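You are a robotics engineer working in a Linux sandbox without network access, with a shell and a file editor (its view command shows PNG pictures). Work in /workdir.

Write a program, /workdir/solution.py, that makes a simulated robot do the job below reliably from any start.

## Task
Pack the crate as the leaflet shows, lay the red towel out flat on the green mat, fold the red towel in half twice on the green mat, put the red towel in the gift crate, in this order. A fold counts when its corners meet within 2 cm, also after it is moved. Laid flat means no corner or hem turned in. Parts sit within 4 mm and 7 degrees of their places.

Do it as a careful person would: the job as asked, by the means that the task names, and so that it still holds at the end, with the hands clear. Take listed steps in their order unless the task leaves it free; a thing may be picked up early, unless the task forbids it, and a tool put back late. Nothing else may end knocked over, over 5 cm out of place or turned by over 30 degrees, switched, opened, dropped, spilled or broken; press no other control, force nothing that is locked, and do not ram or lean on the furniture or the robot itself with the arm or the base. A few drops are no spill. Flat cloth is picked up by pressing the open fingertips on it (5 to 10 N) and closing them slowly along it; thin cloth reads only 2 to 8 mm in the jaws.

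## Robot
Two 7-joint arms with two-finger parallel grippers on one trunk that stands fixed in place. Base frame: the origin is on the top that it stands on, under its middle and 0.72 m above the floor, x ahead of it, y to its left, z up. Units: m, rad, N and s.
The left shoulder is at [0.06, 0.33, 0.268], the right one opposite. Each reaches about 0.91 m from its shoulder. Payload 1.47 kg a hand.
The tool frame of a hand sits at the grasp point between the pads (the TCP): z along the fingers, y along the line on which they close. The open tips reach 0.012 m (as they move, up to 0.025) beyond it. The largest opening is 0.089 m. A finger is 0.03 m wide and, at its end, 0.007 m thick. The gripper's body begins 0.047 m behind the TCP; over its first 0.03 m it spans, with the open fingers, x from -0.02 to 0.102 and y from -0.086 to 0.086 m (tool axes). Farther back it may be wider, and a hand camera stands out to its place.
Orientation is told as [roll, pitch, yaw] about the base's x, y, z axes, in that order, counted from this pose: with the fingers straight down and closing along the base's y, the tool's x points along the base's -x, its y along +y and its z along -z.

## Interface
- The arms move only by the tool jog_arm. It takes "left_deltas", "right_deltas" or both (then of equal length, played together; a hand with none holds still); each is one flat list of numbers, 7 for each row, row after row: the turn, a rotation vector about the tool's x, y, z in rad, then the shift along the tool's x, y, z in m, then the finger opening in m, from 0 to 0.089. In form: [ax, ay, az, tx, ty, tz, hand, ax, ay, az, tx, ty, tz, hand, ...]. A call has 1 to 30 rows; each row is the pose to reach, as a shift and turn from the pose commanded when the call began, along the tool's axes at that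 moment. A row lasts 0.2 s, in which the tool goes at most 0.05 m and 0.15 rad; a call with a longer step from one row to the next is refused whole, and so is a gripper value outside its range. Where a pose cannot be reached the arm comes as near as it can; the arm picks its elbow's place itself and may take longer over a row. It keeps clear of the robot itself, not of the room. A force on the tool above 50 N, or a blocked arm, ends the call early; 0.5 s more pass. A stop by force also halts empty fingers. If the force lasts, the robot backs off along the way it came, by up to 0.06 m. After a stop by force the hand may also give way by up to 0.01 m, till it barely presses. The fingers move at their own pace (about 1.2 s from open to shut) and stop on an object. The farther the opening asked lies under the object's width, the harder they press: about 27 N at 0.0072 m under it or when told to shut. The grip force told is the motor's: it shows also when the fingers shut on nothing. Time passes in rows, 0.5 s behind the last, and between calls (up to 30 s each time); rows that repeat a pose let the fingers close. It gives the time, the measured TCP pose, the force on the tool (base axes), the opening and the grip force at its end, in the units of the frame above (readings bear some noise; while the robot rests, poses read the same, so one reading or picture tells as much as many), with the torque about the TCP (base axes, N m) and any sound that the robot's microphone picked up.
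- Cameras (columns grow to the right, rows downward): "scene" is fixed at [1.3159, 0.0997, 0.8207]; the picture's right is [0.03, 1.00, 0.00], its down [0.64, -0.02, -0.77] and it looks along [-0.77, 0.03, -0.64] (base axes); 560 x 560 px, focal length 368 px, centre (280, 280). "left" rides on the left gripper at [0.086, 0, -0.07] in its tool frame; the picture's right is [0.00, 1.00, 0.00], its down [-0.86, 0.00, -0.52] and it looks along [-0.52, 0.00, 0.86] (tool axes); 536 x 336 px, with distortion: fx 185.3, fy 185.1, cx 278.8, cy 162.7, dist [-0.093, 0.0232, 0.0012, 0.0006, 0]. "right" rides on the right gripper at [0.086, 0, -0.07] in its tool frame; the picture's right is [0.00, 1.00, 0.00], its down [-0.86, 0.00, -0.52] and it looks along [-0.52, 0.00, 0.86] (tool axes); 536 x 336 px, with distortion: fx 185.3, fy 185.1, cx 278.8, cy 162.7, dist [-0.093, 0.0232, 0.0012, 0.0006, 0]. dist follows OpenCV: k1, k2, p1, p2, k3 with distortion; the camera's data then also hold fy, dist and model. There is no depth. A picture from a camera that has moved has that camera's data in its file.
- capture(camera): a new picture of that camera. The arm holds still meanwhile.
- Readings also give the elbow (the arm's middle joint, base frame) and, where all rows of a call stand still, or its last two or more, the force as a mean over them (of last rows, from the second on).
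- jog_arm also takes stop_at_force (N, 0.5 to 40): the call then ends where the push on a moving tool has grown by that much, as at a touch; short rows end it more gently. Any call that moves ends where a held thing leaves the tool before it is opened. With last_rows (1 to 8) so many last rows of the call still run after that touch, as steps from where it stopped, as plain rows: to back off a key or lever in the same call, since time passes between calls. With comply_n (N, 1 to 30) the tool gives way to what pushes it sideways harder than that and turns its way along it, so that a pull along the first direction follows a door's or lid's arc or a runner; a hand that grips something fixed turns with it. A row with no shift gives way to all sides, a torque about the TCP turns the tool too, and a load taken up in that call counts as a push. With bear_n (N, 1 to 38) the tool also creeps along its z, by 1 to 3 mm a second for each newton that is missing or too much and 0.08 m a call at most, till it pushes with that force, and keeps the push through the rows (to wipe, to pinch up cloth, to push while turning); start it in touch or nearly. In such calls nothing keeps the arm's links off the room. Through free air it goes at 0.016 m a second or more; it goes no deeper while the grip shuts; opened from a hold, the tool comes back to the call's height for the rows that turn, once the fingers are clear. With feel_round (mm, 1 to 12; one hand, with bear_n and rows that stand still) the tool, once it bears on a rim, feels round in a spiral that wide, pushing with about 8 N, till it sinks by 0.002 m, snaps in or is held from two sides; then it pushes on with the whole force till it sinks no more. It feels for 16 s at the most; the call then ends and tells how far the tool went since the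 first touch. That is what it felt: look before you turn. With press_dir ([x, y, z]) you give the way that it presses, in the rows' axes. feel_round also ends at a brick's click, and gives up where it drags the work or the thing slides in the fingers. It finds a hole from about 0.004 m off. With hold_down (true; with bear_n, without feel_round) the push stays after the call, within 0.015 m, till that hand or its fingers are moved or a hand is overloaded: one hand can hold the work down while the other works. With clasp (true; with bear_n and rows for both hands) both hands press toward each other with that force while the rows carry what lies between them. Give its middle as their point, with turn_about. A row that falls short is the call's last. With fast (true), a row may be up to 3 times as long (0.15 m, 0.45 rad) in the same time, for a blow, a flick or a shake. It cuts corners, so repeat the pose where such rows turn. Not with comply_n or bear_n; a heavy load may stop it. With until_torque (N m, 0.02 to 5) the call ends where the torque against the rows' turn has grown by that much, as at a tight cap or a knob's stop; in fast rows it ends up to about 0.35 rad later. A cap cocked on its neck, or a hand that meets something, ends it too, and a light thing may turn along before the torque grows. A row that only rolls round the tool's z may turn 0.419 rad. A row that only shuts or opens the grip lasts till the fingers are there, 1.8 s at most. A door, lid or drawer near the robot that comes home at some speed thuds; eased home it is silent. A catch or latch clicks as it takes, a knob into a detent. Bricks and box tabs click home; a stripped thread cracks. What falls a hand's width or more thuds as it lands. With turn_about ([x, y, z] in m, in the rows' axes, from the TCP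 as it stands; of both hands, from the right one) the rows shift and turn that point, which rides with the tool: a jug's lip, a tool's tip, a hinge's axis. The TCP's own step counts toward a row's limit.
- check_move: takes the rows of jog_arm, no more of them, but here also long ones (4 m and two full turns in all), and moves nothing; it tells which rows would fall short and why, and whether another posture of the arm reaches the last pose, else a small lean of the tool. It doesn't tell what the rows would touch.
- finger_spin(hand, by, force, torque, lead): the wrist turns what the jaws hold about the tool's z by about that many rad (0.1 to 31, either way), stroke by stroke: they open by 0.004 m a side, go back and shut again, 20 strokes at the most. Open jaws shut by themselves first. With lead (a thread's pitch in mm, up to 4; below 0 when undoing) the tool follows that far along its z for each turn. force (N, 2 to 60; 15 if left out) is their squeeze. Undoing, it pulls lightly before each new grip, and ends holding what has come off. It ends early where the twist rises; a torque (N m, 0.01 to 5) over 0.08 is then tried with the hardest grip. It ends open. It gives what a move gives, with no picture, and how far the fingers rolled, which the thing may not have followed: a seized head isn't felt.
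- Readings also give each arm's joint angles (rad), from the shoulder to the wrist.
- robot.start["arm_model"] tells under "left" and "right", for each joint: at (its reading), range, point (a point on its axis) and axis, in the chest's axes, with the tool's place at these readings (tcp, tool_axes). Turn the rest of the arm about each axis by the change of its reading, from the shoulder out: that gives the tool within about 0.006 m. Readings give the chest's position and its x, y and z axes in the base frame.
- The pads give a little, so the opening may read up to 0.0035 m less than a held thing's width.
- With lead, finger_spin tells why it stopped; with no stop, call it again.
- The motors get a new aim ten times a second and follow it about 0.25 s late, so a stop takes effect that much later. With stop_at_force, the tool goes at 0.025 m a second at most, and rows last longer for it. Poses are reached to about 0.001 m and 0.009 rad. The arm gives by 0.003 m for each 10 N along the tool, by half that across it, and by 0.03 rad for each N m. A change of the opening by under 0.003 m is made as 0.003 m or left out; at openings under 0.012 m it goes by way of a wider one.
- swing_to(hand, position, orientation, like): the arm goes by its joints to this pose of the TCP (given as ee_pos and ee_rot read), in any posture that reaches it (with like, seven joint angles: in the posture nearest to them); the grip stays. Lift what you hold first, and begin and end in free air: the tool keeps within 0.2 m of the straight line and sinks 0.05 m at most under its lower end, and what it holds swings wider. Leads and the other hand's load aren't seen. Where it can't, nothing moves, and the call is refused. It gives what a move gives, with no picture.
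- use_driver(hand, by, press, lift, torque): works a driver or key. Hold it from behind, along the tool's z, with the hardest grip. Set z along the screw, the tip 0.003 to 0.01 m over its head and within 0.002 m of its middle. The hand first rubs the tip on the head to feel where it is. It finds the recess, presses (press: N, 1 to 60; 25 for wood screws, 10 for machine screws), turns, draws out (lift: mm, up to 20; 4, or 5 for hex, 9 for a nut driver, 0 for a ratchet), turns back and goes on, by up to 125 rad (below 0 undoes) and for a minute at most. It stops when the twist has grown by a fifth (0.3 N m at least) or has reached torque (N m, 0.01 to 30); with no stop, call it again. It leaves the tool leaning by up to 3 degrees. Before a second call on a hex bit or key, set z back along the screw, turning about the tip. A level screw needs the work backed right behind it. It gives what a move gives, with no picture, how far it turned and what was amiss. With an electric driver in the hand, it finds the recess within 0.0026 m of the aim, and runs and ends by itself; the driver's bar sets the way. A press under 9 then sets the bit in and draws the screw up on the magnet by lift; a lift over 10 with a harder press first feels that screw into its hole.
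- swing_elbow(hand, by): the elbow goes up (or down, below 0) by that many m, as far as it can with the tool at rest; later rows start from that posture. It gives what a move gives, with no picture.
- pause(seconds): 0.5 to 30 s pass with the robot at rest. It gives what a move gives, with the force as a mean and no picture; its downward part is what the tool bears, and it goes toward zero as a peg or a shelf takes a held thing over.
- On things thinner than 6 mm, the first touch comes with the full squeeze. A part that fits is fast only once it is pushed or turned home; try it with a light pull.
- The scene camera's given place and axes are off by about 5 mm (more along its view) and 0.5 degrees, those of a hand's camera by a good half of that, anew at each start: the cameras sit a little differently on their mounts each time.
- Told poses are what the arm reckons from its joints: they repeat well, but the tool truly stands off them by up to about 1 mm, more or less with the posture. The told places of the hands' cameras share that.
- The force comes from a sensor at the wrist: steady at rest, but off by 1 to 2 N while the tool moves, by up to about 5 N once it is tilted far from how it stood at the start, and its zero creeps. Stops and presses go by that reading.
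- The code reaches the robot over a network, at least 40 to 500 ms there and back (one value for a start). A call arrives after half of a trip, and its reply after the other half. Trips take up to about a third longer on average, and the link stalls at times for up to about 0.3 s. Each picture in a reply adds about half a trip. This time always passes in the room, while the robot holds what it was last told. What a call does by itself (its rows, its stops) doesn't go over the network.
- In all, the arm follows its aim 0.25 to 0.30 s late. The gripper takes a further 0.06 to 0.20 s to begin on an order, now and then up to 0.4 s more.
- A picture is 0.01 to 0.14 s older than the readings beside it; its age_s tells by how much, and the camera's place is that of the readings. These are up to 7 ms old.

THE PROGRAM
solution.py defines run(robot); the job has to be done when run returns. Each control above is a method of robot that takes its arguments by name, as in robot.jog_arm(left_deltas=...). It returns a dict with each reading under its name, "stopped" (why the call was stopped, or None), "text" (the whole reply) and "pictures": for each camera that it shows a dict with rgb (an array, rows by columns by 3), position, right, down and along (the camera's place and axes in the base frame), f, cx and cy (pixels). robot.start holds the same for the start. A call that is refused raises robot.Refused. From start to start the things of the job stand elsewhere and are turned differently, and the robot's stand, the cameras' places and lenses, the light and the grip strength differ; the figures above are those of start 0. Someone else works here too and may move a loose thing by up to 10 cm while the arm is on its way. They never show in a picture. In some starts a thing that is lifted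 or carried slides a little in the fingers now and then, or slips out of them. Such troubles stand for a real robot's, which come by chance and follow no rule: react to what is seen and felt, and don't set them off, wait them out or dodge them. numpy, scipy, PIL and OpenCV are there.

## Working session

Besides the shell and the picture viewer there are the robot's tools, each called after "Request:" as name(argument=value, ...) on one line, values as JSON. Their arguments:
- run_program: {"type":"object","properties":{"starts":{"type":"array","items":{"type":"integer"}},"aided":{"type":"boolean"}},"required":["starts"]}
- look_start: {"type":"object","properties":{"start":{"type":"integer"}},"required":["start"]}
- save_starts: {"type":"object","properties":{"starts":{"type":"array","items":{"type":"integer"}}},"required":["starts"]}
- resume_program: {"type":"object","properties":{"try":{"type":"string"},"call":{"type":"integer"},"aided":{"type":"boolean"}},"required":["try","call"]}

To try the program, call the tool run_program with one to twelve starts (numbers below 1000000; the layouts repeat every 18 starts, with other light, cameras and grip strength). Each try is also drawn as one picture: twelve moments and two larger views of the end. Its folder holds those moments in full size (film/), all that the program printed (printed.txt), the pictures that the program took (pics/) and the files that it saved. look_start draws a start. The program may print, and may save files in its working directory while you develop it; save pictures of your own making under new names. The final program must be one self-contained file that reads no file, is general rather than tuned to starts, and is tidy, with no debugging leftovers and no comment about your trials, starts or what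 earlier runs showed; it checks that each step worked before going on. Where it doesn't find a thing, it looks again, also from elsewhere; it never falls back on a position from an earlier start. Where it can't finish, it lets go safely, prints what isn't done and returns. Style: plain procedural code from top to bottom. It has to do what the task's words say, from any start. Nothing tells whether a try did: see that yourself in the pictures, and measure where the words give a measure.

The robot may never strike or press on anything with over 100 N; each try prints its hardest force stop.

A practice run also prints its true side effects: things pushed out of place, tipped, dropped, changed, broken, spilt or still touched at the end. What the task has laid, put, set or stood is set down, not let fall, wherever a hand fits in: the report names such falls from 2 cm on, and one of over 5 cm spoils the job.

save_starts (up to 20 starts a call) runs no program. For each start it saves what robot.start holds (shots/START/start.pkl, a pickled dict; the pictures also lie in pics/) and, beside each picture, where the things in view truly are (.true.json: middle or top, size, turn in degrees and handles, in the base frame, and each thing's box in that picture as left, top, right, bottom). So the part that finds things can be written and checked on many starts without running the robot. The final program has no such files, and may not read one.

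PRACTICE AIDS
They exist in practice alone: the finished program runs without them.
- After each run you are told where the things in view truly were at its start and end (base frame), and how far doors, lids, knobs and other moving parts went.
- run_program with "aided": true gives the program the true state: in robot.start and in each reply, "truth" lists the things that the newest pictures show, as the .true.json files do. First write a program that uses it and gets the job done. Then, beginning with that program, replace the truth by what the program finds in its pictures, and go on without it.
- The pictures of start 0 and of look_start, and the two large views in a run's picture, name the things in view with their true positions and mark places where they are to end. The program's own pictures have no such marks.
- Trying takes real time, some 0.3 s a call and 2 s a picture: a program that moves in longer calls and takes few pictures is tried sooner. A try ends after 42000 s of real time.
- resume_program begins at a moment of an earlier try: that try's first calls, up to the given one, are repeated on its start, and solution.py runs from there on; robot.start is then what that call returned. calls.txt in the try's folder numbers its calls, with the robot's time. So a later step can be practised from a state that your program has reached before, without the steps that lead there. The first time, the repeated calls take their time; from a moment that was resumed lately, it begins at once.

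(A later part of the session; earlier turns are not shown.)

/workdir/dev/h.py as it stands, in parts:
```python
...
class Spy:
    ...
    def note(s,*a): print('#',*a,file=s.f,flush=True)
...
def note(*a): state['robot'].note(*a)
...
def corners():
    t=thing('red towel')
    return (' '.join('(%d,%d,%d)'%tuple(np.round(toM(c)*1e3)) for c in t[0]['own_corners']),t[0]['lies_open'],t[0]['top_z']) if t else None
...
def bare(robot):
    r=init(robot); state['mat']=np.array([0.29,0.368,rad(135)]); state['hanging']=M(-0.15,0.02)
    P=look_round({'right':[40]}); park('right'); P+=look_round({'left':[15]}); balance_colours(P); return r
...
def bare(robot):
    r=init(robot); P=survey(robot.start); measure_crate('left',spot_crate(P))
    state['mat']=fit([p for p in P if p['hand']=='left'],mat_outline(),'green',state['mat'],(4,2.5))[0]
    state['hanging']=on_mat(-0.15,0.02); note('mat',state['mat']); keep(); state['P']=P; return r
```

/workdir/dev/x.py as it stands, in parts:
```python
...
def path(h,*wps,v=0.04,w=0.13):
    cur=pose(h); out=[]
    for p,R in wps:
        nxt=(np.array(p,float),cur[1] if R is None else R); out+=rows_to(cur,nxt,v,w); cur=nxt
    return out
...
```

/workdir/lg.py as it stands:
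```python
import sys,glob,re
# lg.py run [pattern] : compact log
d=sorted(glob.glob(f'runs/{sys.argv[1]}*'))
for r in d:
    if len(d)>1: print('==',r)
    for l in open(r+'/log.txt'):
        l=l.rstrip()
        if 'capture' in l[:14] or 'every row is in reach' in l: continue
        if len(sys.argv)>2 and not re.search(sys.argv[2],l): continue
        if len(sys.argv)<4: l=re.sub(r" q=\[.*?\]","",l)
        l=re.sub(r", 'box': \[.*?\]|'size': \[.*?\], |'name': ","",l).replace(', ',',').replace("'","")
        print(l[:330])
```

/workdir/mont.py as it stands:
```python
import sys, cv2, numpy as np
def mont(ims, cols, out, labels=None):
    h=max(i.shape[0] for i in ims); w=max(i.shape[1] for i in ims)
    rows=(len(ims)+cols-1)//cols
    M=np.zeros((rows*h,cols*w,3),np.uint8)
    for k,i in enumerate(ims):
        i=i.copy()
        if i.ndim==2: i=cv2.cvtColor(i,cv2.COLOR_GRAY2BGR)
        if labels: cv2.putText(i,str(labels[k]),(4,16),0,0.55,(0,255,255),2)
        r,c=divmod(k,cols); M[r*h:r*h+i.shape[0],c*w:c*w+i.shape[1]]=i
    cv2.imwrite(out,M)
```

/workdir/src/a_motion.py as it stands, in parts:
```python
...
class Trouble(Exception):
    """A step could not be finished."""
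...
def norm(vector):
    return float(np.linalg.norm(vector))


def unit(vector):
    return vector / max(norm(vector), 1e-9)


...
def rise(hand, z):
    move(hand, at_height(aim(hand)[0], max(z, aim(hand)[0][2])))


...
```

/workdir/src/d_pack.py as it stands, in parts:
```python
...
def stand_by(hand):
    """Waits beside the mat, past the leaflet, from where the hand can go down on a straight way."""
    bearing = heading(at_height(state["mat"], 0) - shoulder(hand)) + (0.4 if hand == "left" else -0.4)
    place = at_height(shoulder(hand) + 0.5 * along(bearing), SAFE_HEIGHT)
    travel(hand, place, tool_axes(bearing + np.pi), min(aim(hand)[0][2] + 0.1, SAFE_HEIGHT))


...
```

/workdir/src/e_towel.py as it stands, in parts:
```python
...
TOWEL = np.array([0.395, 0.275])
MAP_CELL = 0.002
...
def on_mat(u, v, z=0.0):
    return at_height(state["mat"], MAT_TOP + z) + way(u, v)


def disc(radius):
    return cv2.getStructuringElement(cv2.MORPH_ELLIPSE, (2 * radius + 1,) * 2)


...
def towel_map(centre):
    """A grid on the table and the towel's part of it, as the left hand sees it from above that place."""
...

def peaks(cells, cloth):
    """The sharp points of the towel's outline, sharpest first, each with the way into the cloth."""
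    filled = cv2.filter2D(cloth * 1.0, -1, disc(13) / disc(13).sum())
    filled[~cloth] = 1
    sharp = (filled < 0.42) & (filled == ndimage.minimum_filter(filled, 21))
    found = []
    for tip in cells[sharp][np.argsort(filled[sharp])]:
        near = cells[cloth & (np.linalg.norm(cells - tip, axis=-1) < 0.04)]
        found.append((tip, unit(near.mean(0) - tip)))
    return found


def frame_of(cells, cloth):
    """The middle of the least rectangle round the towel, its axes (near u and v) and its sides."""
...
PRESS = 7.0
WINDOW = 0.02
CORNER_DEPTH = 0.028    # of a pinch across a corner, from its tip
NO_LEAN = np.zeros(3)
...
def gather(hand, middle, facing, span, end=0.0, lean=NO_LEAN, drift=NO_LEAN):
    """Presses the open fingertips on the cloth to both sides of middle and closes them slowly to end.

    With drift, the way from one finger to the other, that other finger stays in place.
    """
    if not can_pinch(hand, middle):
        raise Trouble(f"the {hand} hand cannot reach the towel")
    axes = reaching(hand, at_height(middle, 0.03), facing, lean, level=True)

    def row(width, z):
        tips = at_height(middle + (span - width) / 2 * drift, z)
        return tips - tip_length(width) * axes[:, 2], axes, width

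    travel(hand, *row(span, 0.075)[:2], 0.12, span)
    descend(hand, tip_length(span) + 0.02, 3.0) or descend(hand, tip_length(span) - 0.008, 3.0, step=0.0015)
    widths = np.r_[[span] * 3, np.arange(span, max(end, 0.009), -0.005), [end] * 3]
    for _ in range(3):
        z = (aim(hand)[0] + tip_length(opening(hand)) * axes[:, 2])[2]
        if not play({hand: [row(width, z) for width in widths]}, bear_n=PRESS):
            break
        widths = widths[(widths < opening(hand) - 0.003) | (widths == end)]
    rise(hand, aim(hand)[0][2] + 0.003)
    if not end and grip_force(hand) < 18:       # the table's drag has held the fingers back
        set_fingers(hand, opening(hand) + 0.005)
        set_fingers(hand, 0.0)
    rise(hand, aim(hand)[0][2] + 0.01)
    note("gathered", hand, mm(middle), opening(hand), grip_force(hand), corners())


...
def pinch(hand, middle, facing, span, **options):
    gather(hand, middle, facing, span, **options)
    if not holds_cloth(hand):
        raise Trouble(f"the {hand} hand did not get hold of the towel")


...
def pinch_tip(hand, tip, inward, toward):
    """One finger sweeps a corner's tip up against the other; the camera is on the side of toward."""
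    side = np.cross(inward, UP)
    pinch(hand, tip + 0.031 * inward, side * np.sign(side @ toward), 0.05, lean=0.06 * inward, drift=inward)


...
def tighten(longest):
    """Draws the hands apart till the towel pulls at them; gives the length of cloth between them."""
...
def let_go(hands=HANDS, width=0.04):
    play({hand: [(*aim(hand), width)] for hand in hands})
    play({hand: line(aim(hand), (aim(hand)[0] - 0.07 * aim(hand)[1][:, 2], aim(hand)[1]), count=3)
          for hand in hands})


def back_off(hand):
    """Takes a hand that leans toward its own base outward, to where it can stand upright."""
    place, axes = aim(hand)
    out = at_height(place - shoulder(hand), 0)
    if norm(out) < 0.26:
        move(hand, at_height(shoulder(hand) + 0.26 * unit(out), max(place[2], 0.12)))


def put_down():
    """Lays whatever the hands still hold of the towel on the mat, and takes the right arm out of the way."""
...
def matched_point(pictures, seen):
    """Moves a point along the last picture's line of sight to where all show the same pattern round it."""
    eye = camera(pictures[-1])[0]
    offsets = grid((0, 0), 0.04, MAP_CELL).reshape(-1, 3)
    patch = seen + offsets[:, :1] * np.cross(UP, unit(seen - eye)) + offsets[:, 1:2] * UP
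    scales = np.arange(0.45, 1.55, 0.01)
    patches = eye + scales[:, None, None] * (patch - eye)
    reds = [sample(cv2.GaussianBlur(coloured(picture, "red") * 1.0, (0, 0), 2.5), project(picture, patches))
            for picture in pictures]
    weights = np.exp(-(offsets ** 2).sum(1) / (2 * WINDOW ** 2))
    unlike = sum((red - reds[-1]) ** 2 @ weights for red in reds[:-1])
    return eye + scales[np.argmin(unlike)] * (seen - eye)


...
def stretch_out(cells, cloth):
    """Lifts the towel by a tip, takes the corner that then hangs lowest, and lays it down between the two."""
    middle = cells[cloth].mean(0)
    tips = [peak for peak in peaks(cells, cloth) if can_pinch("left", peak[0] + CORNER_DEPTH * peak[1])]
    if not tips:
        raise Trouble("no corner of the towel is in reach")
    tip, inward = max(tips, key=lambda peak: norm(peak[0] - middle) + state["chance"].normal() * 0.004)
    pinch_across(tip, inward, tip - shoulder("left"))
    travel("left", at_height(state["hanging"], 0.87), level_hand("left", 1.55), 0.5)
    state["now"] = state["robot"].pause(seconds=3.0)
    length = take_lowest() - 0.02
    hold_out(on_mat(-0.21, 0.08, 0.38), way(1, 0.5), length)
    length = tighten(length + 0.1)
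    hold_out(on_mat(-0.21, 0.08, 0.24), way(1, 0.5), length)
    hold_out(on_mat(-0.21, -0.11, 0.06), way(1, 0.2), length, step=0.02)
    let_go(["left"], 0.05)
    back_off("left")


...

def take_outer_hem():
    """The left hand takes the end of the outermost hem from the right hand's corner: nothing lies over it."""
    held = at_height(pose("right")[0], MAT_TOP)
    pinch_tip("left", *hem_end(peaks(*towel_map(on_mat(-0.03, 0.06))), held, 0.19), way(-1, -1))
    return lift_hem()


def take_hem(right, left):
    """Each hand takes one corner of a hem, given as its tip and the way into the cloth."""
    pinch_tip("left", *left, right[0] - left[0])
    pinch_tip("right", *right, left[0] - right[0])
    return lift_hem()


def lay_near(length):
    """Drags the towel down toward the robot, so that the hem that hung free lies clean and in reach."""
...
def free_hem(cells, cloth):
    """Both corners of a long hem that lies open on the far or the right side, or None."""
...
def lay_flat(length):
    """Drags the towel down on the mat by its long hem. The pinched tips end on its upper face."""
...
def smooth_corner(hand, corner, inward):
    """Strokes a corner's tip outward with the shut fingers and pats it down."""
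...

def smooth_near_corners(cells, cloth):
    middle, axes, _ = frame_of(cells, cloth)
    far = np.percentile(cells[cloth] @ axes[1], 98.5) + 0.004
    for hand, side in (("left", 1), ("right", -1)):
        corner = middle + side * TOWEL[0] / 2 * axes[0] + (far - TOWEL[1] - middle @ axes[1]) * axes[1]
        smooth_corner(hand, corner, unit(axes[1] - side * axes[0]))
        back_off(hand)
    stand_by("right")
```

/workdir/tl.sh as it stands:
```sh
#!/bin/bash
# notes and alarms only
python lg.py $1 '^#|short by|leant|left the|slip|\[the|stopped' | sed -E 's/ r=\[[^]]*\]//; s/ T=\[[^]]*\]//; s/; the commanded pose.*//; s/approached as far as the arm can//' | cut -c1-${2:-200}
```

```bash
cd /workdir && cat multi.py; ls runs/068_start2/pics runs/068_start5/pics | tr '\n' ' '; grep -n "" runs/068_start2/calls.txt | sed -n '58,80p' | cut -c1-120; python - <<'E'
import cv2,glob
from mont import mont
f=[]
for s in (2,4,5):
    p=sorted(glob.glob(f'runs/068_start{s}/pics/*left.png'))
    f+=p[-2:] if s!=5 else p[-3:]
mont([cv2.resize(cv2.imread(x)[:280,46:490],(444,280)) for x in f],4,'viz/a.png',[x[5:] for x in f])
E
```

```text
# multi.py run cols skip-regex: one row block per start; only left/scene pictures after the survey
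import sys,glob,cv2,os,numpy as np
from mont import mont
if os.path.exists("viz/a.png"): os.remove("viz/a.png")
cols=int(sys.argv[2]); first=int(sys.argv[3]); ims=[];labs=[]; W=int(sys.argv[4]) if len(sys.argv)>4 else 230
for d in sorted(glob.glob(f'runs/{sys.argv[1]}*')):
    f=[x for x in sorted(glob.glob(d+'/pics/*.png')) if 'right' not in x and not x.endswith(('000_left.png','000_scene.png'))][first:][-cols:]
    for x in f:
        a=cv2.imread(x); ims.append(cv2.resize(a[110:360,160:440] if 'scene' in x else a[10:260,140:420],(W,W*25//28),interpolation=cv2.INTER_AREA)); labs.append(d.split('start')[1]+':'+os.path.basename(x)[:3])
    ims+=[np.zeros((10,10,3),np.uint8)]*(cols-len(f)); labs+=['']*(cols-len(f))
mont(ims,cols,'viz/a.png',labs)
runs/068_start2/pics: 000_left.json 000_left.png 000_right.json 000_right.png 000_scene.json 000_scene.png 003_right.json 003_right.png 007_left.json 007_left.png 009_left.json 009_left.png 012_left.json 012_left.png 015_left.json 015_left.png 021_left.json 021_left.png 025_left.json 025_left.png 031_left.json 031_left.png 034_left.json 034_left.png 038_left.json 038_left.png 055_right.json 055_right.png 058_right.json 058_right.png 060_right.json 060_right.png 063_right.json 063_right.png 084_left.json 084_left.png  runs/068_start5/pics: 000_left.json 000_left.png 000_right.json 000_right.png 000_scene.json 000_scene.png 003_right.json 003_right.png 008_left.json 008_left.png 010_left.json 010_left.png 014_left.json 014_left.png 018_left.json 018_left.png 022_left.json 022_left.png 027_left.json 027_left.png 032_left.json 032_left.png 036_left.json 036_left.png 040_left.json 040_left.png 054_right.json 054_right.png 057_right.json 057_right.png 060_right.json 060_right.png 062_right.json 062_right.png 084_left.json 084_left.png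 109_scene.json 109_scene.png 124_left.json 124_left.png 58:58 122.2 s jog_arm
59:59 123.3 s swing_elbow
60:60 124.7 s swing_elbow
61:61 126.4 s jog_arm
62:62 127.6 s jog_arm
63:63 128.7 s jog_arm
64:64 132.8 s jog_arm
65:65 134.9 s swing_elbow
66:66 135.0 s capture
67:67 138.8 s jog_arm
68:68 141.9 s jog_arm
69:69 144.9 s jog_arm
70:70 148.6 s jog_arm
71:71 149.4 s jog_arm
72:72 150.5 s jog_arm
73:73 151.8 s jog_arm
74:74 152.7 s jog_arm
```

View /workdir/viz/a.png

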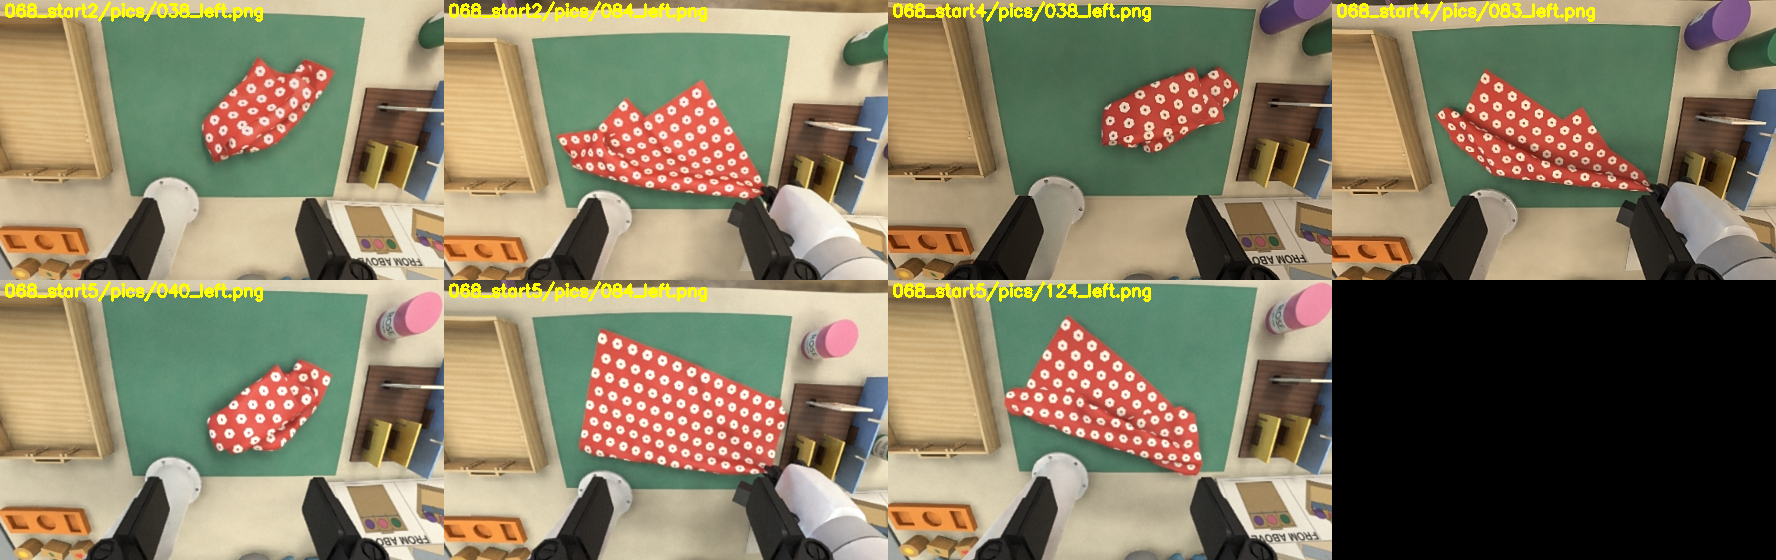

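```bash
cd /workdir && python lg.py 034_start4 '.' | sed -E 's/ T=\[[^]]*\]//; s/ q=\[[^]]*\]//' | cut -c1-200 | sed -n '4,24p'; echo; python lg.py 068_start4 '.' | sed -E 's/ T=\[[^]]*\]//; s/ q=\[[^]]*\]//' | cut -c1-200 | tail -13;  python lg.py 068_start2 '.' | sed -E 's/ T=\[[^]]*\]//; s/ q=\[[^]]*\]//' | cut -c1-200 | tail -11
```

```text
# first ((188,-8,3) (-177,-100,2) (-180,26,1) (134,158,1),0.74,0.04)
# [(214,-52,2),(-171,-151,2),(141,162,2),(-175,29,2)]
5 jog_a t=148.4 (2) l n=11 p=[0.3,0.5653,0.0595] r=[0.004,0.005,2.836] F=[0.3,0.3,0.2] w=0.0601 g=0.1
6 jog_a t=150.4 (2) l n=6 p=[0.3006,0.5651,0.0318] r=[0.002,0.005,2.836] F=[0.2,0.0,-0.1] w=0.0601 g=0.0 {stop_at_force: 7.0}
7 jog_a t=156.4 (15) l n=15 p=[0.3006,0.5647,0.0299] r=[0.002,0.003,2.833] F=[-1.5,-2.2,6.0] w=0.002 g=28.0 {bear_n: 7.0}
8 jog_a t=157.5 (3) l n=1 p=[0.3005,0.5648,0.0495] r=[0.0,0.003,2.833] F=[0.0,-0.1,-0.2] w=0.002 g=27.6
# pinched left (141,162,2) 0.002 27.6
9 jog_a t=160.6 (9) r n=11 p=[0.4163,0.2708,0.0609] r=[0.0,0.004,-1.909] F=[0.2,0.0,0.1] w=0.0597 g=0.1
10 jog_a t=162.7 (5) r n=6 p=[0.4162,0.2709,0.0333] r=[0.0,0.005,-1.911] F=[0.1,0.0,0.2] w=0.0597 g=0.0 {stop_at_force: 7.0}
11 jog_a t=168.1 (17) r n=15 p=[0.4127,0.2756,0.0298] r=[-0.012,0.009,-1.906] F=[-3.9,2.1,7.1] w=0.0116 g=25.4 {bear_n: 7.0}
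12 jog_a t=169.1 (5) r n=1 p=[0.4148,0.2724,0.0435] r=[-0.007,0.004,-1.909] F=[-1.2,2.6,-0.1] w=0.0116 g=25.4
# pinched right (-175,29,2) 0.0116 25.4
# towel ((198,17,3) (-170,-85,3) (-158,24,10) (130,154,13),0.71,0.042)
# towel ((198,17,3) (-170,-85,3) (-158,24,10) (130,154,13),0.71,0.042)
15 jog_a t=172.9 (11) l n=11 p=[0.2301,0.5436,0.3425] r=[0.002,0.009,2.358] F=[4.8,-4.5,0.2] w=0.002 g=28.4
15 jog_a t=172.9 (11) r n=11 p=[0.4349,0.2915,0.3371] r=[0.797,-0.011,-0.78] F=[-4.3,5.2,0.1] w=0.0112 g=24.1
16 jog_a t=173.9 (3) l n=1 p=[0.2301,0.5438,0.3428] r=[0.002,0.009,2.358] F=[4.8,-4.6,-0.1] w=0.002 g=28.0
17 jog_a t=175.0 (4) l n=1 p=[0.2237,0.5517,0.3423] r=[0.002,0.016,2.356] F=[7.0,-7.5,0.2] w=0.002 g=27.9
# taut 0.342 3.707959060728639
# towel ((195,83,83) (-196,60,75) (-148,72,315) (170,92,306),0.12,0.337)
19 jog_a t=177.6 (8) l n=6 p=[0.3337,0.6531,0.3533] r=[0.002,0.011,2.354] F=[4.7,-5.1,0.3] w=0.002 g=27.4

64 swing t=140.1 (5) l n=0 p=[0.3051,0.339,0.2726] r=[-0.005,0.197,-2.362] F=[0.0,-0.1,0.0] w=0.0888 g=0.0 {by: 0.3} [left hand out of reach,approached as far as the arm can: row 1]
# map ((104,108,1) (-214,-112,21) (-66,40,1) (211,30,7),0.44,0.06)
# ends (-211,-109,0) [(-66,37,2),(103,105,2),(110,-94,2)]
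66 jog_a t=144.5 (13) l n=16 p=[0.3388,0.3331,0.0986] r=[0.059,0.002,2.115] F=[0.4,0.1,-0.1] w=0.0502 g=0.1
67 jog_a t=147.8 (9) l n=12 p=[0.3389,0.3328,0.0434] r=[0.058,0.0,2.115] F=[0.1,0.0,0.1] w=0.0502 g=0.0 {stop_at_force: 3.0}
68 jog_a t=150.9 (9) l n=19 p=[0.3394,0.3329,0.0287] r=[0.056,0.001,2.115] F=[-0.1,0.1,0.9] w=0.0502 g=0.0 {stop_at_force: 3.0} ["stopped in row 12 (left hand): the force on the tool changed by as muc
69 jog_a t=154.7 (15) l n=15 p=[0.321,0.3198,0.0293] r=[0.049,0.009,2.12] F=[2.8,3.5,7.6] w=0.002 g=3.2 {bear_n: 7.0}
70 jog_a t=155.7 (5) l n=1 p=[0.3179,0.3193,0.0296] r=[0.056,0.004,2.12] F=[1.9,-0.1,2.4] w=0.0017 g=1.6
71 jog_a t=156.9 (6) l n=1 p=[0.3169,0.3191,0.0297] r=[0.056,0.005,2.119] F=[0.5,-0.9,3.3] w=0.0063 g=0.0
72 jog_a t=162.8 (25) l n=1 p=[0.3171,0.3192,0.0295] r=[0.063,-0.001,2.119] F=[1.2,1.0,2.9] w=0.0 g=14.0
73 jog_a t=163.8 (4) l n=1 p=[0.3167,0.319,0.0383] r=[0.063,-0.001,2.119] F=[0.2,0.2,-0.1] w=0.0 g=13.6
# gathered left (-59,7,2) 0.0 13.6 ((98,107,1) (-214,-110,21) (-76,11,11) (210,32,10),0.43,0.06)
# FAILED Trouble(the left hand did not get hold of the towel) [(run,7),(take_outer_hem,1185),(pinch_tip,1019),(pinch,1008)]
# ends (-210,-109,0) [(63,66,2),(-76,97,2),(192,-68,2)]
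67 jog_a t=138.8 (18) l n=15 p=[0.3882,0.3658,0.0981] r=[0.057,0.0,2.189] F=[0.6,0.0,-0.3] w=0.0499 g=0.0
68 jog_a t=141.9 (15) l n=12 p=[0.3883,0.366,0.0426] r=[0.056,0.0,2.19] F=[0.5,0.2,-0.5] w=0.0499 g=0.1 {stop_at_force: 3.0}
69 jog_a t=144.9 (13) l n=19 p=[0.3889,0.3661,0.0289] r=[0.056,0.002,2.19] F=[0.2,0.0,0.7] w=0.0499 g=0.0 {stop_at_force: 3.0} ["stopped in row 12 (left hand): the force on the tool changed by as much
70 jog_a t=148.6 (15) l n=15 p=[0.3709,0.3528,0.0294] r=[0.047,0.005,2.19] F=[3.4,2.6,6.2] w=0.0 g=0.9 {bear_n: 7.0}
71 jog_a t=149.4 (5) l n=1 p=[0.369,0.3519,0.0292] r=[0.054,0.004,2.19] F=[2.4,1.2,2.0] w=0.0 g=0.5
72 jog_a t=150.5 (5) l n=1 p=[0.3676,0.3509,0.0298] r=[0.056,0.004,2.19] F=[0.7,-0.6,4.4] w=0.0037 g=0.1
73 jog_a t=151.8 (6) l n=1 p=[0.3682,0.3517,0.0291] r=[0.052,0.004,2.19] F=[2.1,1.2,2.8] w=0.0 g=17.8
74 jog_a t=152.7 (4) l n=1 p=[0.3675,0.3514,0.0371] r=[0.056,0.004,2.19] F=[0.4,-0.1,-0.7] w=0.0 g=18.5
# gathered left (-71,67,2) 0.0 18.5 ((63,67,1) (-230,-112,35) (-70,56,1) (205,-1,16),0.48,0.061)
# FAILED Trouble(the left hand did not get hold of the towel) [(run,7),(take_outer_hem,1185),(pinch_tip,1019),(pinch,1008)]
```

```bash
cd /workdir && python - <<'E'
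import re
p='src/e_towel.py'; s=open(p).read()
s=s.replace('''    pinch(hand, tip + 0.031 * inward, side * np.sign(side @ toward), 0.05, lean=0.06 * inward, drift=inward)''','''    pinch(hand, tip + 0.018 * inward, side * np.sign(side @ toward), 0.055)''')
s=s.replace('''    """One finger sweeps a corner's tip up against the other; the camera is on the side of toward."""''','''    """One finger pushes a corner's tip out against the other; the camera is on the side of toward."""''')
s=s.replace("    rise(hand, aim(hand)[0][2] + 0.003)\n    if not end","    rise(hand, aim(hand)[0][2] + 0.005)\n    if not end")
s=s.replace("    length = tighten(length + 0.1)\n","    length = tighten(min(length + 0.2, norm(TOWEL) + 0.02))\n")
s=s.replace("WINDOW = 0.02\n","").replace("(2 * WINDOW ** 2)","(2 * 0.016 ** 2)")
i=s.index("def smooth_near_corners")
s=s[:i]+'''def sharpness(cells, cloth, corner):
    """The share of a disc round the towel's point nearest to corner that it fills: a quarter at a true corner."""
    filled = cv2.filter2D(cloth * 1.0, -1, disc(13) / disc(13).sum())
    return filled[cloth & (np.linalg.norm(cells - corner, axis=-1) < 0.06)].min(initial=1.0)


def turned_corners(cells, cloth):
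    """The corners that are turned in of a towel that is spread out, each with the way into the cloth."""
    middle, axes, sides = frame_of(cells, cloth)
    found = []
    for signs in np.array([[1, -1], [-1, -1], [1, 1], [-1, 1]]):
        corner = middle + (signs * sides / 2) @ axes
        note("corner", mm(corner), round(sharpness(cells, cloth, corner), 3), round(np.linalg.norm(cells[cloth] - corner, axis=-1).min(), 4))
        if sharpness(cells, cloth, corner) > 0.3:
            found.append((corner, unit(-signs @ axes)))
    return found


def spread_out(cells, cloth, within):
    """Whether the towel lies on the mat with its full length and width, but for so many metres."""
    middle, _, sides = frame_of(cells, cloth)
    full = cloth.sum() * MAP_CELL ** 2 / sides.prod()
    note("spread", mm(middle), sides, round(full, 3))
    return (sides > TOWEL - within).all() and full > 1 - 4 * within and norm(middle - on_mat(0, 0.015)) < 0.04


def lay_out():
    """Goes on spreading the towel till it lies flat; gives its map."""
    smoothed = 0
    for _ in range(20):
        try:
            cells, cloth = towel_map(on_mat(0, 0.03))
            if spread_out(cells, cloth, 0.012) and not turned_corners(cells, cloth):
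                return cells, cloth
            if spread_out(cells, cloth, 0.035) and smoothed < 2:
                smoothed += 1
                smooth_corners(cells, cloth)
            elif hem := free_hem(cells, cloth):
                smoothed = 0
                lay_flat(take_hem(*hem))
            else:
                stretch_out(cells, cloth)
                cells, cloth = towel_map(on_mat(-0.03, 0.06))
                if free_hem(cells, cloth):
                    put_down()
                else:
                    lay_near(take_outer_hem(cells, cloth))
        except Trouble as trouble:
            print("Once more:", trouble)
            note("TROUBLE", trouble, corners())
            put_down()
    raise Trouble("the towel could not be laid flat")


def smooth_corners(cells, cloth):
    middle, axes, _ = frame_of(cells, cloth)
    far = np.percentile(cells[cloth] @ axes[1], 98.5) + 0.004
    for hand, side in (("left", 1), ("right", -1)):
        corner = middle + side * TOWEL[0] / 2 * axes[0] + (far - TOWEL[1] - middle @ axes[1]) * axes[1]
        smooth_corner(hand, corner, unit(axes[1] - side * axes[0]))
        back_off(hand)
    stand_by("right")
'''
s=s.replace('''def take_outer_hem():''','''def take_outer_hem(cells, cloth):''').replace("peaks(*towel_map(on_mat(-0.03, 0.06)))","peaks(cells, cloth)")
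s=s.replace('''                if free_hem(cells, cloth):
                    put_down()
''','''                if free_hem(cells, cloth):
                    let_go(["right"], 0.05)
                    stand_by("right")
''')
open(p,'w').write(s)
E
cat > solution.py <<'E'
import sys; sys.path.insert(0,'/workdir')
from dev.h import *
@guarded
def run(robot):
    r=bare(robot)
    m=lay_out(); f=frame_of(*m); note('FLAT',mm(f[0]),f[2],corners())
E
sed -i 's/    for _ in range(20):\n        try/XX/' src/e_towel.py; sed -i '/smoothed = 0$/{n;s/range(20)/range(7)/}' src/e_towel.py; grep -n "range(7)" src/e_towel.py; python -c "from dev.h import *"
```

```text
405:    for _ in range(7):
```

Request:
run_program(starts=[2,4,5,1], aided=true)

```text
start 2: the program ran to its end; ended at 851 s after 398 calls; force stops 0; side effects: none; picture: runs/069_start2/film.png
truly, at the start (base frame, m): long divider middle [0.544, 0.056, 0.031], turned -135.0 degrees; short divider middle [0.47, 0.067, 0.031], turned -135.0 degrees; short divider middle [0.428, 0.11, 0.031], turned -135.0 degrees; greeting board middle [0.527, 0.166, 0.049], turned 135.0 degrees; tea tin middle [0.655, 0.223, 0.035], turned 138.0 degrees; candle tin middle [0.712, 0.157, 0.031], turned -137.0 degrees; cocoa tin middle [0.63, -0.013, 0.033], turned -48.0 degrees; red towel middle [0.321, 0.337, 0.024], its own corners [[0.337, 0.36, 0.01], [0.214, 0.341, 0.004], [0.396, 0.326, 0.04], [0.473, 0.302, 0.004]], 24% lying open; green mat top [0.29, 0.368, 0.003], turned 135.0 degrees; gift crate top [0.064, 0.686, 0.005], turned 135.0 degrees; gift crate leaflet middle [0.38, -0.133, 0.133], turned 132.0 degrees
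truly, at the end (base frame, m): long divider middle [0.544, 0.056, 0.031], turned -135.0 degrees; short divider middle [0.47, 0.067, 0.031], turned -135.0 degrees; short divider middle [0.428, 0.11, 0.031], turned -135.0 degrees; greeting board middle [0.527, 0.166, 0.049], turned 135.0 degrees; tea tin middle [0.655, 0.223, 0.035], turned 138.0 degrees; candle tin middle [0.712, 0.157, 0.031], turned -137.0 degrees; cocoa tin middle [0.63, -0.013, 0.033], turned -48.0 degrees; red towel middle [0.316, 0.337, 0.012], its own corners [[0.346, 0.192, 0.005], [0.389, 0.229, 0.004], [0.288, 0.468, 0.006], [0.316, 0.448, 0.018]], 27% lying open; green mat top [0.29, 0.368, 0.003], turned 135.0 degrees; gift crate top [0.064, 0.686, 0.005], turned 135.0 degrees; gift crate leaflet middle [0.38, -0.133, 0.133], turned 132.0 degrees; gift crate middle [0.032, 0.654, 0.021], turned 135.0 degrees
Once more: the right hand cannot reach the towel
Once more: the left arm could not go where it was sent
Once more: the left hand did not get hold of the towel
Once more: the right hand cannot reach the towel
Once more: the right hand cannot reach the towel

start 4: the program ran to its end; ended at 850 s after 365 calls; force stops 0; side effects: none; picture: runs/069_start4/film.png
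truly, at the start (base frame, m): long divider middle [0.544, 0.056, 0.031], turned -135.0 degrees; short divider middle [0.47, 0.067, 0.031], turned -135.0 degrees; short divider middle [0.428, 0.11, 0.031], turned -135.0 degrees; greeting board middle [0.527, 0.166, 0.049], turned 135.0 degrees; tea tin middle [0.633, 0.214, 0.035], turned 68.0 degrees; candle tin middle [0.66, 0.045, 0.031], turned -8.0 degrees; cocoa tin middle [0.594, 0.297, 0.033], turned 142.0 degrees; red towel middle [0.341, 0.31, 0.024], its own corners [[0.371, 0.285, 0.006], [0.25, 0.334, 0.004], [0.396, 0.256, 0.041], [0.481, 0.24, 0.004]], 23% lying open; green mat top [0.29, 0.368, 0.003], turned 135.0 degrees; gift crate top [0.064, 0.686, 0.005], turned 135.0 degrees; gift crate leaflet middle [0.378, -0.112, 0.133], turned 135.0 degrees
truly, at the end (base frame, m): long divider middle [0.544, 0.056, 0.031], turned -135.0 degrees; short divider middle [0.47, 0.067, 0.031], turned -135.0 degrees; short divider middle [0.428, 0.11, 0.031], turned -135.0 degrees; greeting board middle [0.527, 0.166, 0.049], turned 135.0 degrees; tea tin middle [0.633, 0.214, 0.035], turned 68.0 degrees; candle tin middle [0.66, 0.045, 0.031], turned -8.0 degrees; cocoa tin middle [0.594, 0.297, 0.033], turned 142.0 degrees; red towel middle [0.281, 0.349, 0.008], its own corners [[0.289, 0.585, 0.01], [0.438, 0.272, 0.014], [0.262, 0.115, 0.003], [0.108, 0.396, 0.011]], 74% lying open; green mat top [0.29, 0.368, 0.003], turned 135.0 degrees; gift crate top [0.064, 0.686, 0.005], turned 135.0 degrees; gift crate middle [0.032, 0.654, 0.021], turned 135.0 degrees; gift crate leaflet middle [0.38, -0.115, 0.133], turned 136.0 degrees; square stamp middle [-0.29, 0.375, 0.016], turned -33.0 degrees
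Once more: the left hand did not get hold of the towel
Once more: the towel could not be carried on
Once more: the right hand cannot reach the towel
Once more: the right hand cannot reach the towel

start 5: the program ran to its end; ended at 415 s after 184 calls; force stops 0; side effects: gc towel is still touched; picture: runs/069_start5/film.png
truly, at the start (base frame, m): long divider middle [0.544, 0.056, 0.031], turned -135.0 degrees; short divider middle [0.47, 0.067, 0.031], turned -135.0 degrees; short divider middle [0.428, 0.11, 0.031], turned -135.0 degrees; greeting board middle [0.527, 0.166, 0.049], turned 135.0 degrees; tea tin middle [0.586, -0.022, 0.035], turned -142.0 degrees; candle tin middle [0.58, 0.261, 0.031], turned -117.0 degrees; cocoa tin middle [0.718, 0.091, 0.033], turned 60.0 degrees; red towel middle [0.299, 0.305, 0.024], its own corners [[0.327, 0.315, 0.004], [0.226, 0.309, 0.004], [0.358, 0.266, 0.037], [0.448, 0.267, 0.004]], 23% lying open; green mat top [0.29, 0.368, 0.003], turned 135.0 degrees; gift crate leaflet middle [0.391, -0.132, 0.133], turned 136.0 degrees
truly, at the end (base frame, m): long divider middle [0.544, 0.056, 0.031], turned -135.0 degrees; short divider middle [0.47, 0.067, 0.031], turned -135.0 degrees; short divider middle [0.428, 0.11, 0.031], turned -135.0 degrees; greeting board middle [0.527, 0.166, 0.049], turned 135.0 degrees; tea tin middle [0.586, -0.022, 0.035], turned -142.0 degrees; candle tin middle [0.58, 0.261, 0.031], turned -117.0 degrees; cocoa tin middle [0.718, 0.091, 0.033], turned 60.0 degrees; red towel middle [0.354, 0.39, 0.041], its own corners [[0.312, 0.596, 0.004], [0.532, 0.35, 0.169], [0.464, 0.216, 0.004], [0.13, 0.407, 0.021]], 74% lying open; green mat top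 [0.29, 0.368, 0.003], turned 135.0 degrees; gift crate top [0.064, 0.686, 0.005], turned 135.0 degrees; gift crate leaflet middle [0.391, -0.132, 0.133], turned 136.0 degrees
Once more: the left arm could not go where it was sent

start 1: the program ran to its end; ended at 1013 s after 420 calls; force stops 3, the hardest at 71 N; side effects: none; picture: runs/069_start1/film.png
truly, at the start (base frame, m): long divider middle [0.544, 0.057, 0.031], turned -135.0 degrees; short divider middle [0.47, 0.067, 0.031], turned -135.0 degrees; short divider middle [0.428, 0.11, 0.031], turned -135.0 degrees; greeting board middle [0.527, 0.166, 0.049], turned 135.0 degrees; tea tin middle [0.587, 0.246, 0.035], turned -74.0 degrees; candle tin middle [0.721, 0.116, 0.031], turned 111.0 degrees; cocoa tin middle [0.589, -0.099, 0.033], turned 148.0 degrees; red towel middle [0.315, 0.428, 0.024], its own corners [[0.346, 0.415, 0.004], [0.229, 0.489, 0.004], [0.356, 0.358, 0.047], [0.421, 0.341, 0.004]], 22% lying open; green mat top [0.29, 0.368, 0.003], turned 135.0 degrees; gift crate top [0.064, 0.686, 0.005], turned 135.0 degrees; gift crate leaflet middle [0.364, -0.171, 0.133], turned 135.0 degrees
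truly, at the end (base frame, m): long divider middle [0.544, 0.057, 0.031], turned -135.0 degrees; short divider middle [0.47, 0.067, 0.031], turned -135.0 degrees; short divider middle [0.428, 0.11, 0.031], turned -135.0 degrees; greeting board middle [0.527, 0.166, 0.049], turned 135.0 degrees; tea tin middle [0.587, 0.246, 0.035], turned -74.0 degrees; candle tin middle [0.721, 0.116, 0.031], turned 111.0 degrees; cocoa tin middle [0.589, -0.099, 0.033], turned 148.0 degrees; red towel middle [0.277, 0.35, 0.007], its own corners [[0.292, 0.588, 0.004], [0.454, 0.277, 0.005], [0.265, 0.113, 0.002], [0.174, 0.444, 0.026]], 80% lying open; green mat top [0.29, 0.368, 0.003], turned 135.0 degrees; gift crate top [0.064, 0.686, 0.005], turned 135.0 degrees; gift crate middle [0.032, 0.654, 0.021], turned 135.0 degrees; gift crate leaflet middle [0.364, -0.171, 0.133], turned 135.0 degrees
Once more: the right hand cannot reach the towel
Once more: the right hand cannot reach the towel
Once more: the left arm could not go where it was sent
Once more: the left arm could not go where it was sent
Once more: the right hand cannot reach the towel
```

```bash
cd /workdir && for s in 2 4; do echo == $s; ./tl.sh 069_start$s 170 | grep -v "force on the tool ch\|# crate\|# mat\|^# (\|# corner" | sed -E 's/\{by: 0.3\}//' | grep -v "swing.*out of reach"; done; python multi.py 069 11 8 150
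```

```text
== 2
# map ((-39,28,7) (35,-73,1) (-105,45,37) (-176,83,1),0.24,0.069)
# spread (-57,14,0) [0.1297 0.2529] 0.805
# spread (-57,14,0) [0.1297 0.2529] 0.805
# gathered left (-158,73,2) 0.0031 22.2 ((-40,27,8) (35,-73,1) (-102,42,41) (-173,79,27),0.22,0.068)
# lowest (-172,65,445) 0.4239254439745273 ((-208,-18,618) (-173,69,435) (-67,42,548) (-160,16,880),0.13,0.883)
# taut 0.4183723151510303 ((73,173,198) (-222,105,338) (-32,175,182) (150,262,369),0.22,0.385)
# map ((47,44,1) (-231,-115,13) (-59,93,1) (19,-67,23),0.41,0.059)
# ends (-212,-110,0) [(46,44,2),(-64,92,2),(101,-105,2)]
# gathered left (-62,74,2) 0.0025 16.9 ((47,44,1) (-229,-110,12) (-61,74,18) (22,-64,29),0.41,0.058)
# taut 0.2647216604810242 ((-231,29,116) (-188,0,403) (66,69,418) (24,31,54),0.12,0.439)
# TROUBLE the right hand cannot reach the towel ((-231,29,116) (-188,0,403) (66,69,418) (24,31,54),0.12,0.439)
# map ((-191,3,1) (-158,-57,38) (16,117,1) (31,6,1),0.27,0.065)
# spread (-57,5,0) [0.2685 0.1257] 0.843
# spread (-57,5,0) [0.2685 0.1257] 0.843
# gathered left (15,102,2) 0.0037 22.0 ((-191,3,1) (-159,-54,36) (17,127,20) (31,6,1),0.24,0.062)
# lowest (-176,33,497) 0.370354263569356 ((-176,42,483) (-151,-28,621) (-168,13,890) (-108,-52,636),0.1,0.894)
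# taut 0.35396710242646334 ((-215,76,375) (78,199,185) (85,231,362) (-25,135,264),0.18,0.398)
# map ((-228,-112,61) (70,81,5) (188,7,31) (-44,-21,1),0.36,0.076)
# ends (-214,-109,0) [(71,80,2),(172,-71,2),(54,-106,2)]
# gathered left (68,63,2) 0.0025 21.6 ((-228,-112,61) (68,64,24) (185,13,28) (-46,-19,1),0.36,0.076)
# taut 0.3421778008857274 ((-197,-34,436) (135,97,424) (138,110,183) (-166,-37,256),0.15,0.457)
# map ((-184,-140,1) (139,-17,3) (132,151,15) (-156,-21,1),0.62,0.028)
# spread (-11,-13,0) [0.3766 0.2072] 0.889
# spread (-11,-13,0) [0.3766 0.2072] 0.889
# hem (-176,-20,2) (137,154,2) 0.35768701402203606
# gathered left (128,138,2) 0.0019 21.0 ((-177,-131,1) (143,-4,4) (121,142,27) (-156,-21,1),0.6,0.031)
# gathered right (-160,-29,2) 0.0028 14.2 ((-185,-108,1) (143,-4,3) (121,142,27) (-163,-33,11),0.6,0.034)
# taut 0.33761797801241766 ((-216,-41,191) (136,91,192) (125,93,428) (-180,-19,415),0.13,0.442)
# map ((-209,151,8) (176,148,9) (171,-58,27) (-165,-64,2),0.85,0.03)
# spread (-10,40,0) [0.3983 0.2352] 1.0
# spread (-10,40,0) [0.3983 0.2352] 1.0
# hem (-213,149,2) (175,149,2) 0.3874945160902284
# hem (-203,-73,2) (-213,149,2) 0.22225210910135382
# gathered left (-190,132,2) 0.0031 21.6 ((-200,141,27) (169,151,9) (172,-57,26) (-170,-39,2),0.8,0.04)
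205 jog_a t=430.6 (6) l n=27 p=[0.5183,0.3264,0.1415] F=[0.2,0.2,-0.3] w=0.0031 g=22.2  [left hand out of reach,: row 3 (row 3: the arm would meet the other arm; short by
# TROUBLE the left arm could not go where it was sent ((-200,141,128) (144,158,10) (151,-49,25) (-179,15,4),0.69,0.141)
# map ((34,89,17) (144,158,10) (151,-49,25) (-21,91,23),0.4,0.04)
# spread (57,44,0) [0.2113 0.2324] 0.884
# spread (57,44,0) [0.2113 0.2324] 0.884
# gathered left (128,138,2) 0.0037 21.8 ((32,93,23) (129,139,30) (155,-19,23) (-23,99,16),0.35,0.048)
# lowest (-149,-34,466) 0.40339086688719167 ((-187,42,543) (-158,18,867) (-235,-48,718) (-124,-2,456),0.11,0.876)
# taut 0.39907109105642424 ((-117,156,253) (146,258,369) (43,247,170) (-224,83,333),0.2,0.399)
# map ((-135,9,4) (197,-47,10) (55,113,2) (-214,-121,26),0.49,0.079)
# hem (-134,8,2) (56,113,2) 0.21648094604375714
# hem (-226,-143,2) (-221,-99,2) 0.04404543109109052
# ends (-211,-109,0) [(56,113,2)]
256 jog_a t=546.7 (6) l n=1 p=[0.3182,0.4739,0.0331] F=[0.0,-0.2,0.1] w=0.0 g=0.0  [stopped in row 1 (left hand): the held thing left the tool
# gathered left (55,95,2) 0.0 17.4 ((-136,11,7) (195,-47,10) (56,111,10) (-214,-121,26),0.5,0.079)
# TROUBLE the left hand did not get hold of the towel ((-136,11,7) (195,-47,10) (56,111,10) (-214,-121,26),0.5,0.079)
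# map ((-148,1,6) (195,-47,9) (56,111,10) (-141,-69,1),0.48,0.055)
# spread (14,-42,0) [0.3186 0.2119] 0.808
# spread (14,-42,0) [0.3186 0.2119] 0.808
# hem (-149,1,2) (58,111,2) 0.23409399821439272
# hem (-159,-97,2) (-149,1,2) 0.09808159868191392
# gathered left (-135,-81,2) 0.0043 22.2 ((-151,-33,1) (195,-47,9) (55,115,3) (-152,-93,14),0.47,0.067)
# lowest (-173,-8,495) 0.37070921909901305 ((-210,52,855) (-160,11,495) (-216,-45,602) (-175,13,884),0.1,0.887)
# taut 0.3555209783163119 ((69,264,333) (-213,88,364) (-74,163,221) (88,231,354),0.2,0.406)
# map ((117,-18,1) (-224,-111,45) (-78,24,1) (154,-30,17),0.39,0.074)
# ends (-212,-109,0) [(111,-135,2),(165,-115,2),(-74,22,2),(84,-147,2),(158,-31,2)]
# gathered left (-76,4,2) 0.0025 19.2 ((117,-18,1) (-223,-110,45) (-76,5,16) (154,-30,17),0.39,0.074)
# taut 0.22242376806874642 ((-168,43,92) (-190,-11,417) (35,47,424) (7,11,61),0.1,0.448)
# TROUBLE the right hand cannot reach the towel ((-168,43,92) (-190,-11,417) (35,47,424) (7,11,61),0.1,0.448)
# map ((-168,-49,1) (-140,-59,23) (6,97,1) (-16,23,3),0.27,0.073)
# spread (-51,-18,0) [0.2538 0.1313] 0.923
# spread (-51,-18,0) [0.2538 0.1313] 0.923
# gathered left (10,76,2) 0.0031 21.5 ((-168,-49,1) (-141,-54,16) (13,96,16) (-17,24,6),0.24,0.073)
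# lowest (-165,0,437) 0.42984910728417247 ((-164,3,428) (-153,-16,620) (-170,13,884) (-171,-54,557),0.09,0.89)
# taut 0.414217923779315 ((-217,76,375) (93,174,221) (146,260,358) (-45,176,211),0.26,0.393)
# map ((-224,-111,61) (80,60,2) (233,7,11) (-68,79,1),0.47,0.07)
# ends (-212,-109,0) [(-70,77,2),(84,59,2)]
# gathered left (-68,60,2) 0.0025 16.3 ((-224,-111,60) (80,60,2) (233,7,11) (-64,60,17),0.49,0.07)
# taut 0.2321798972814524 ((-195,-34,438) (-192,-14,99) (64,45,67) (38,54,414),0.1,0.454)
# TROUBLE the right hand cannot reach the towel ((-195,-34,438) (-192,-14,99) (64,45,67) (38,54,414),0.1,0.454)
# FAILED Trouble(the towel could not be laid flat) [(run,6),(lay_out,1299)]
== 4
# map ((-116,-1,3) (4,-52,1) (-154,-4,38) (-226,45,1),0.23,0.06)
# spread (-92,4,0) [0.2517 0.1141] 0.853
# spread (-92,4,0) [0.2517 0.1141] 0.853
# gathered left (-194,44,2) 0.0033 12.8 ((-117,1,3) (4,-52,1) (-152,2,43) (-198,44,49),0.2,0.06)
# lowest (-158,76,443) 0.42593827126709344 ((-237,4,637) (-161,74,439) (-66,5,552) (-144,23,870),0.13,0.882)
# taut 0.4210571956349083 ((71,151,243) (-214,79,380) (-18,111,239) (160,267,392),0.34,0.4)
# map ((55,3,1) (-214,-110,62) (-47,10,1) (188,30,5),0.33,0.076)
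# ends (-211,-108,0) [(55,1,2),(-47,6,2),(151,-96,2)]
# gathered left (-43,-11,2) 0.0 22.3 ((55,3,1) (-215,-109,62) (-47,8,2) (188,28,10),0.32,0.076)
# TROUBLE the left hand did not get hold of the towel ((55,3,1) (-215,-109,62) (-47,8,2) (188,28,10),0.32,0.076)
# map ((56,4,1) (-207,-66,1) (-56,12,1) (189,28,7),0.34,0.036)
# spread (-2,-56,0) [0.3822 0.1147] 0.845
# spread (-2,-56,0) [0.3822 0.1147] 0.845
# gathered left (-178,-76,2) 0.004 18.4 ((56,4,1) (-203,-69,11) (-56,12,1) (189,28,7),0.32,0.046)
# lowest (-192,81,452) 0.41933740341758224 ((-182,20,540) (-176,9,890) (-179,-26,627) (-192,76,451),0.13,0.893)
# taut 0.4055396970050536 ((-39,156,192) (132,246,354) (76,208,202) (-209,76,385),0.21,0.396)
117 jog_a t=278.7 (4) l n=2 p=[0.1922,0.5554,0.1309] F=[0.4,0.3,0.4] w=0.0502 g=0.1  [stopped in row 2 (right hand): the held thing left the tool
# map ((-4,61,1) (220,84,1) (65,61,1) (214,79,50),0.31,0.057)
# ends (-213,-108,0) [(0,61,2),(121,115,2),(32,6,2)]
# gathered left (17,57,2) 0.002 27.9 ((16,57,16) (219,85,1) (65,61,1) (201,76,47),0.31,0.053)
# TROUBLE the towel could not be carried on ((8,50,174) (206,83,1) (65,61,2) (132,73,39),0.28,0.189)
# map ((-54,111,1) (206,83,1) (64,60,1) (136,72,12),0.35,0.043)
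# spread (84,52,0) [0.2779 0.1649] 0.832
# spread (84,52,0) [0.2779 0.1649] 0.832
# gathered left (-30,96,2) 0.0026 18.0 ((-60,110,18) (206,83,1) (64,60,1) (137,74,11),0.32,0.052)
# lowest (-128,-1,440) 0.4280356669250823 ((-173,16,898) (-235,-20,554) (-128,11,429) (-113,-10,654),0.1,0.901)
# taut 0.41218315288112584 ((128,254,359) (-45,180,211) (-223,78,369) (30,225,189),0.17,0.399)
# map ((243,-69,-2) (-55,62,17) (-233,-112,55) (47,116,10),0.56,0.078)
# hem (-55,63,2) (49,117,2) 0.11764352935882204
# hem (-217,-130,2) (-217,-130,2) 0.0
# ends (-214,-108,0) [(49,117,2),(-55,63,2)]
# gathered left (-53,45,2) 0.002 24.5 ((240,-71,-2) (-54,44,34) (-233,-112,55) (52,121,9),0.56,0.076)
# taut 0.23592731175814918 ((13,28,49) (38,54,432) (-200,-33,429) (-237,-35,119),0.11,0.457)
# TROUBLE the right hand cannot reach the towel ((13,28,49) (38,54,432) (-200,-33,429) (-237,-35,119),0.11,0.457)
# map ((15,23,10) (28,98,15) (-170,-74,10) (-197,-86,2),0.28,0.05)
# spread (-73,-1,0) [0.2822 0.1132] 0.941
# spread (-73,-1,0) [0.2822 0.1132] 0.941
# gathered left (43,58,2) 0.0056 27.5 ((6,26,10) (33,57,33) (-169,-73,11) (-197,-86,3),0.26,0.066)
# lowest (-175,11,621) 0.24749527801556134 ((-178,24,746) (-157,24,876) (-211,-6,739) (-176,9,618),0.11,0.926)
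# taut 0.3312414794882309 ((-35,175,254) (76,227,373) (-54,112,237) (-207,83,382),0.17,0.406)
# map ((-13,45,11) (66,-42,23) (-57,-4,1) (-209,-108,60),0.28,0.069)
# ends (-212,-108,0) [(130,-66,2),(86,-115,2),(-17,47,2)]
# gathered left (-18,29,2) 0.0096 24.3 ((-21,33,36) (63,-32,21) (-57,-2,1) (-209,-108,60),0.27,0.07)
# taut 0.25905681804877345 ((52,68,438) (46,46,69) (-151,21,90) (-177,-27,440),0.09,0.456)
# TROUBLE the right hand cannot reach the towel ((52,68,438) (46,46,69) (-151,21,90) (-177,-27,440),0.09,0.456)
# map ((65,27,26) (21,71,1) (-187,-68,1) (-144,-57,34),0.23,0.058)
# spread (-59,-6,0) [0.2944 0.0968] 0.872
# spread (-59,-6,0) [0.2944 0.0968] 0.872
# gathered left (46,72,2) 0.0069 14.7 ((38,57,37) (17,61,1) (-186,-67,1) (-141,-49,31),0.21,0.062)
# lowest (-182,-15,555) 0.314373687194078 ((-157,24,850) (-164,62,750) (-180,-26,558) (-149,-37,619),0.09,0.883)
# taut 0.30753390907653977 ((77,228,373) (-28,216,295) (-216,71,384) (37,209,157),0.17,0.4)
# map ((107,-33,41) (-10,-4,10) (-221,-110,72) (48,107,16),0.44,0.078)
# ends (-213,-107,0) [(52,108,2),(164,-103,2),(63,-124,2),(124,-105,2)]
# gathered left (48,91,2) 0.0023 17.3 ((107,-33,44) (-10,-3,9) (-221,-110,72) (37,93,33),0.44,0.078)
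# taut 0.34118271565848085 ((162,101,193) (-172,-53,222) (-192,-37,448) (122,94,431),0.17,0.459)
# map ((156,154,7) (-173,37,11) (-166,-187,0) (148,-103,15),0.73,0.03)
# spread (0,-6,0) [0.3682 0.2405] 0.883
# spread (0,-6,0) [0.3682 0.2405] 0.883
# smoothed left (232,-100,0) ((156,154,7) (-173,37,11) (-166,-187,0) (148,-109,8),0.73,0.03)
# smoothed right (-148,-209,0) ((156,154,7) (-173,37,11) (-162,-196,1) (148,-109,8),0.73,0.03)
# map ((156,154,7) (-173,37,11) (-162,-196,1) (148,-109,8),0.73,0.03)
# spread (1,-7,0) [0.3654 0.2428] 0.887
# spread (1,-7,0) [0.3654 0.2428] 0.887
# smoothed left (234,-100,0) ((156,154,7) (-173,37,11) (-162,-196,1) (148,-109,8),0.73,0.03)
# smoothed right (-146,-210,0) ((154,153,7) (-173,37,11) (-159,-199,0) (148,-109,8),0.74,0.03)
# FAILED Trouble(the towel could not be laid flat) [(run,6),(lay_out,1299)]
```

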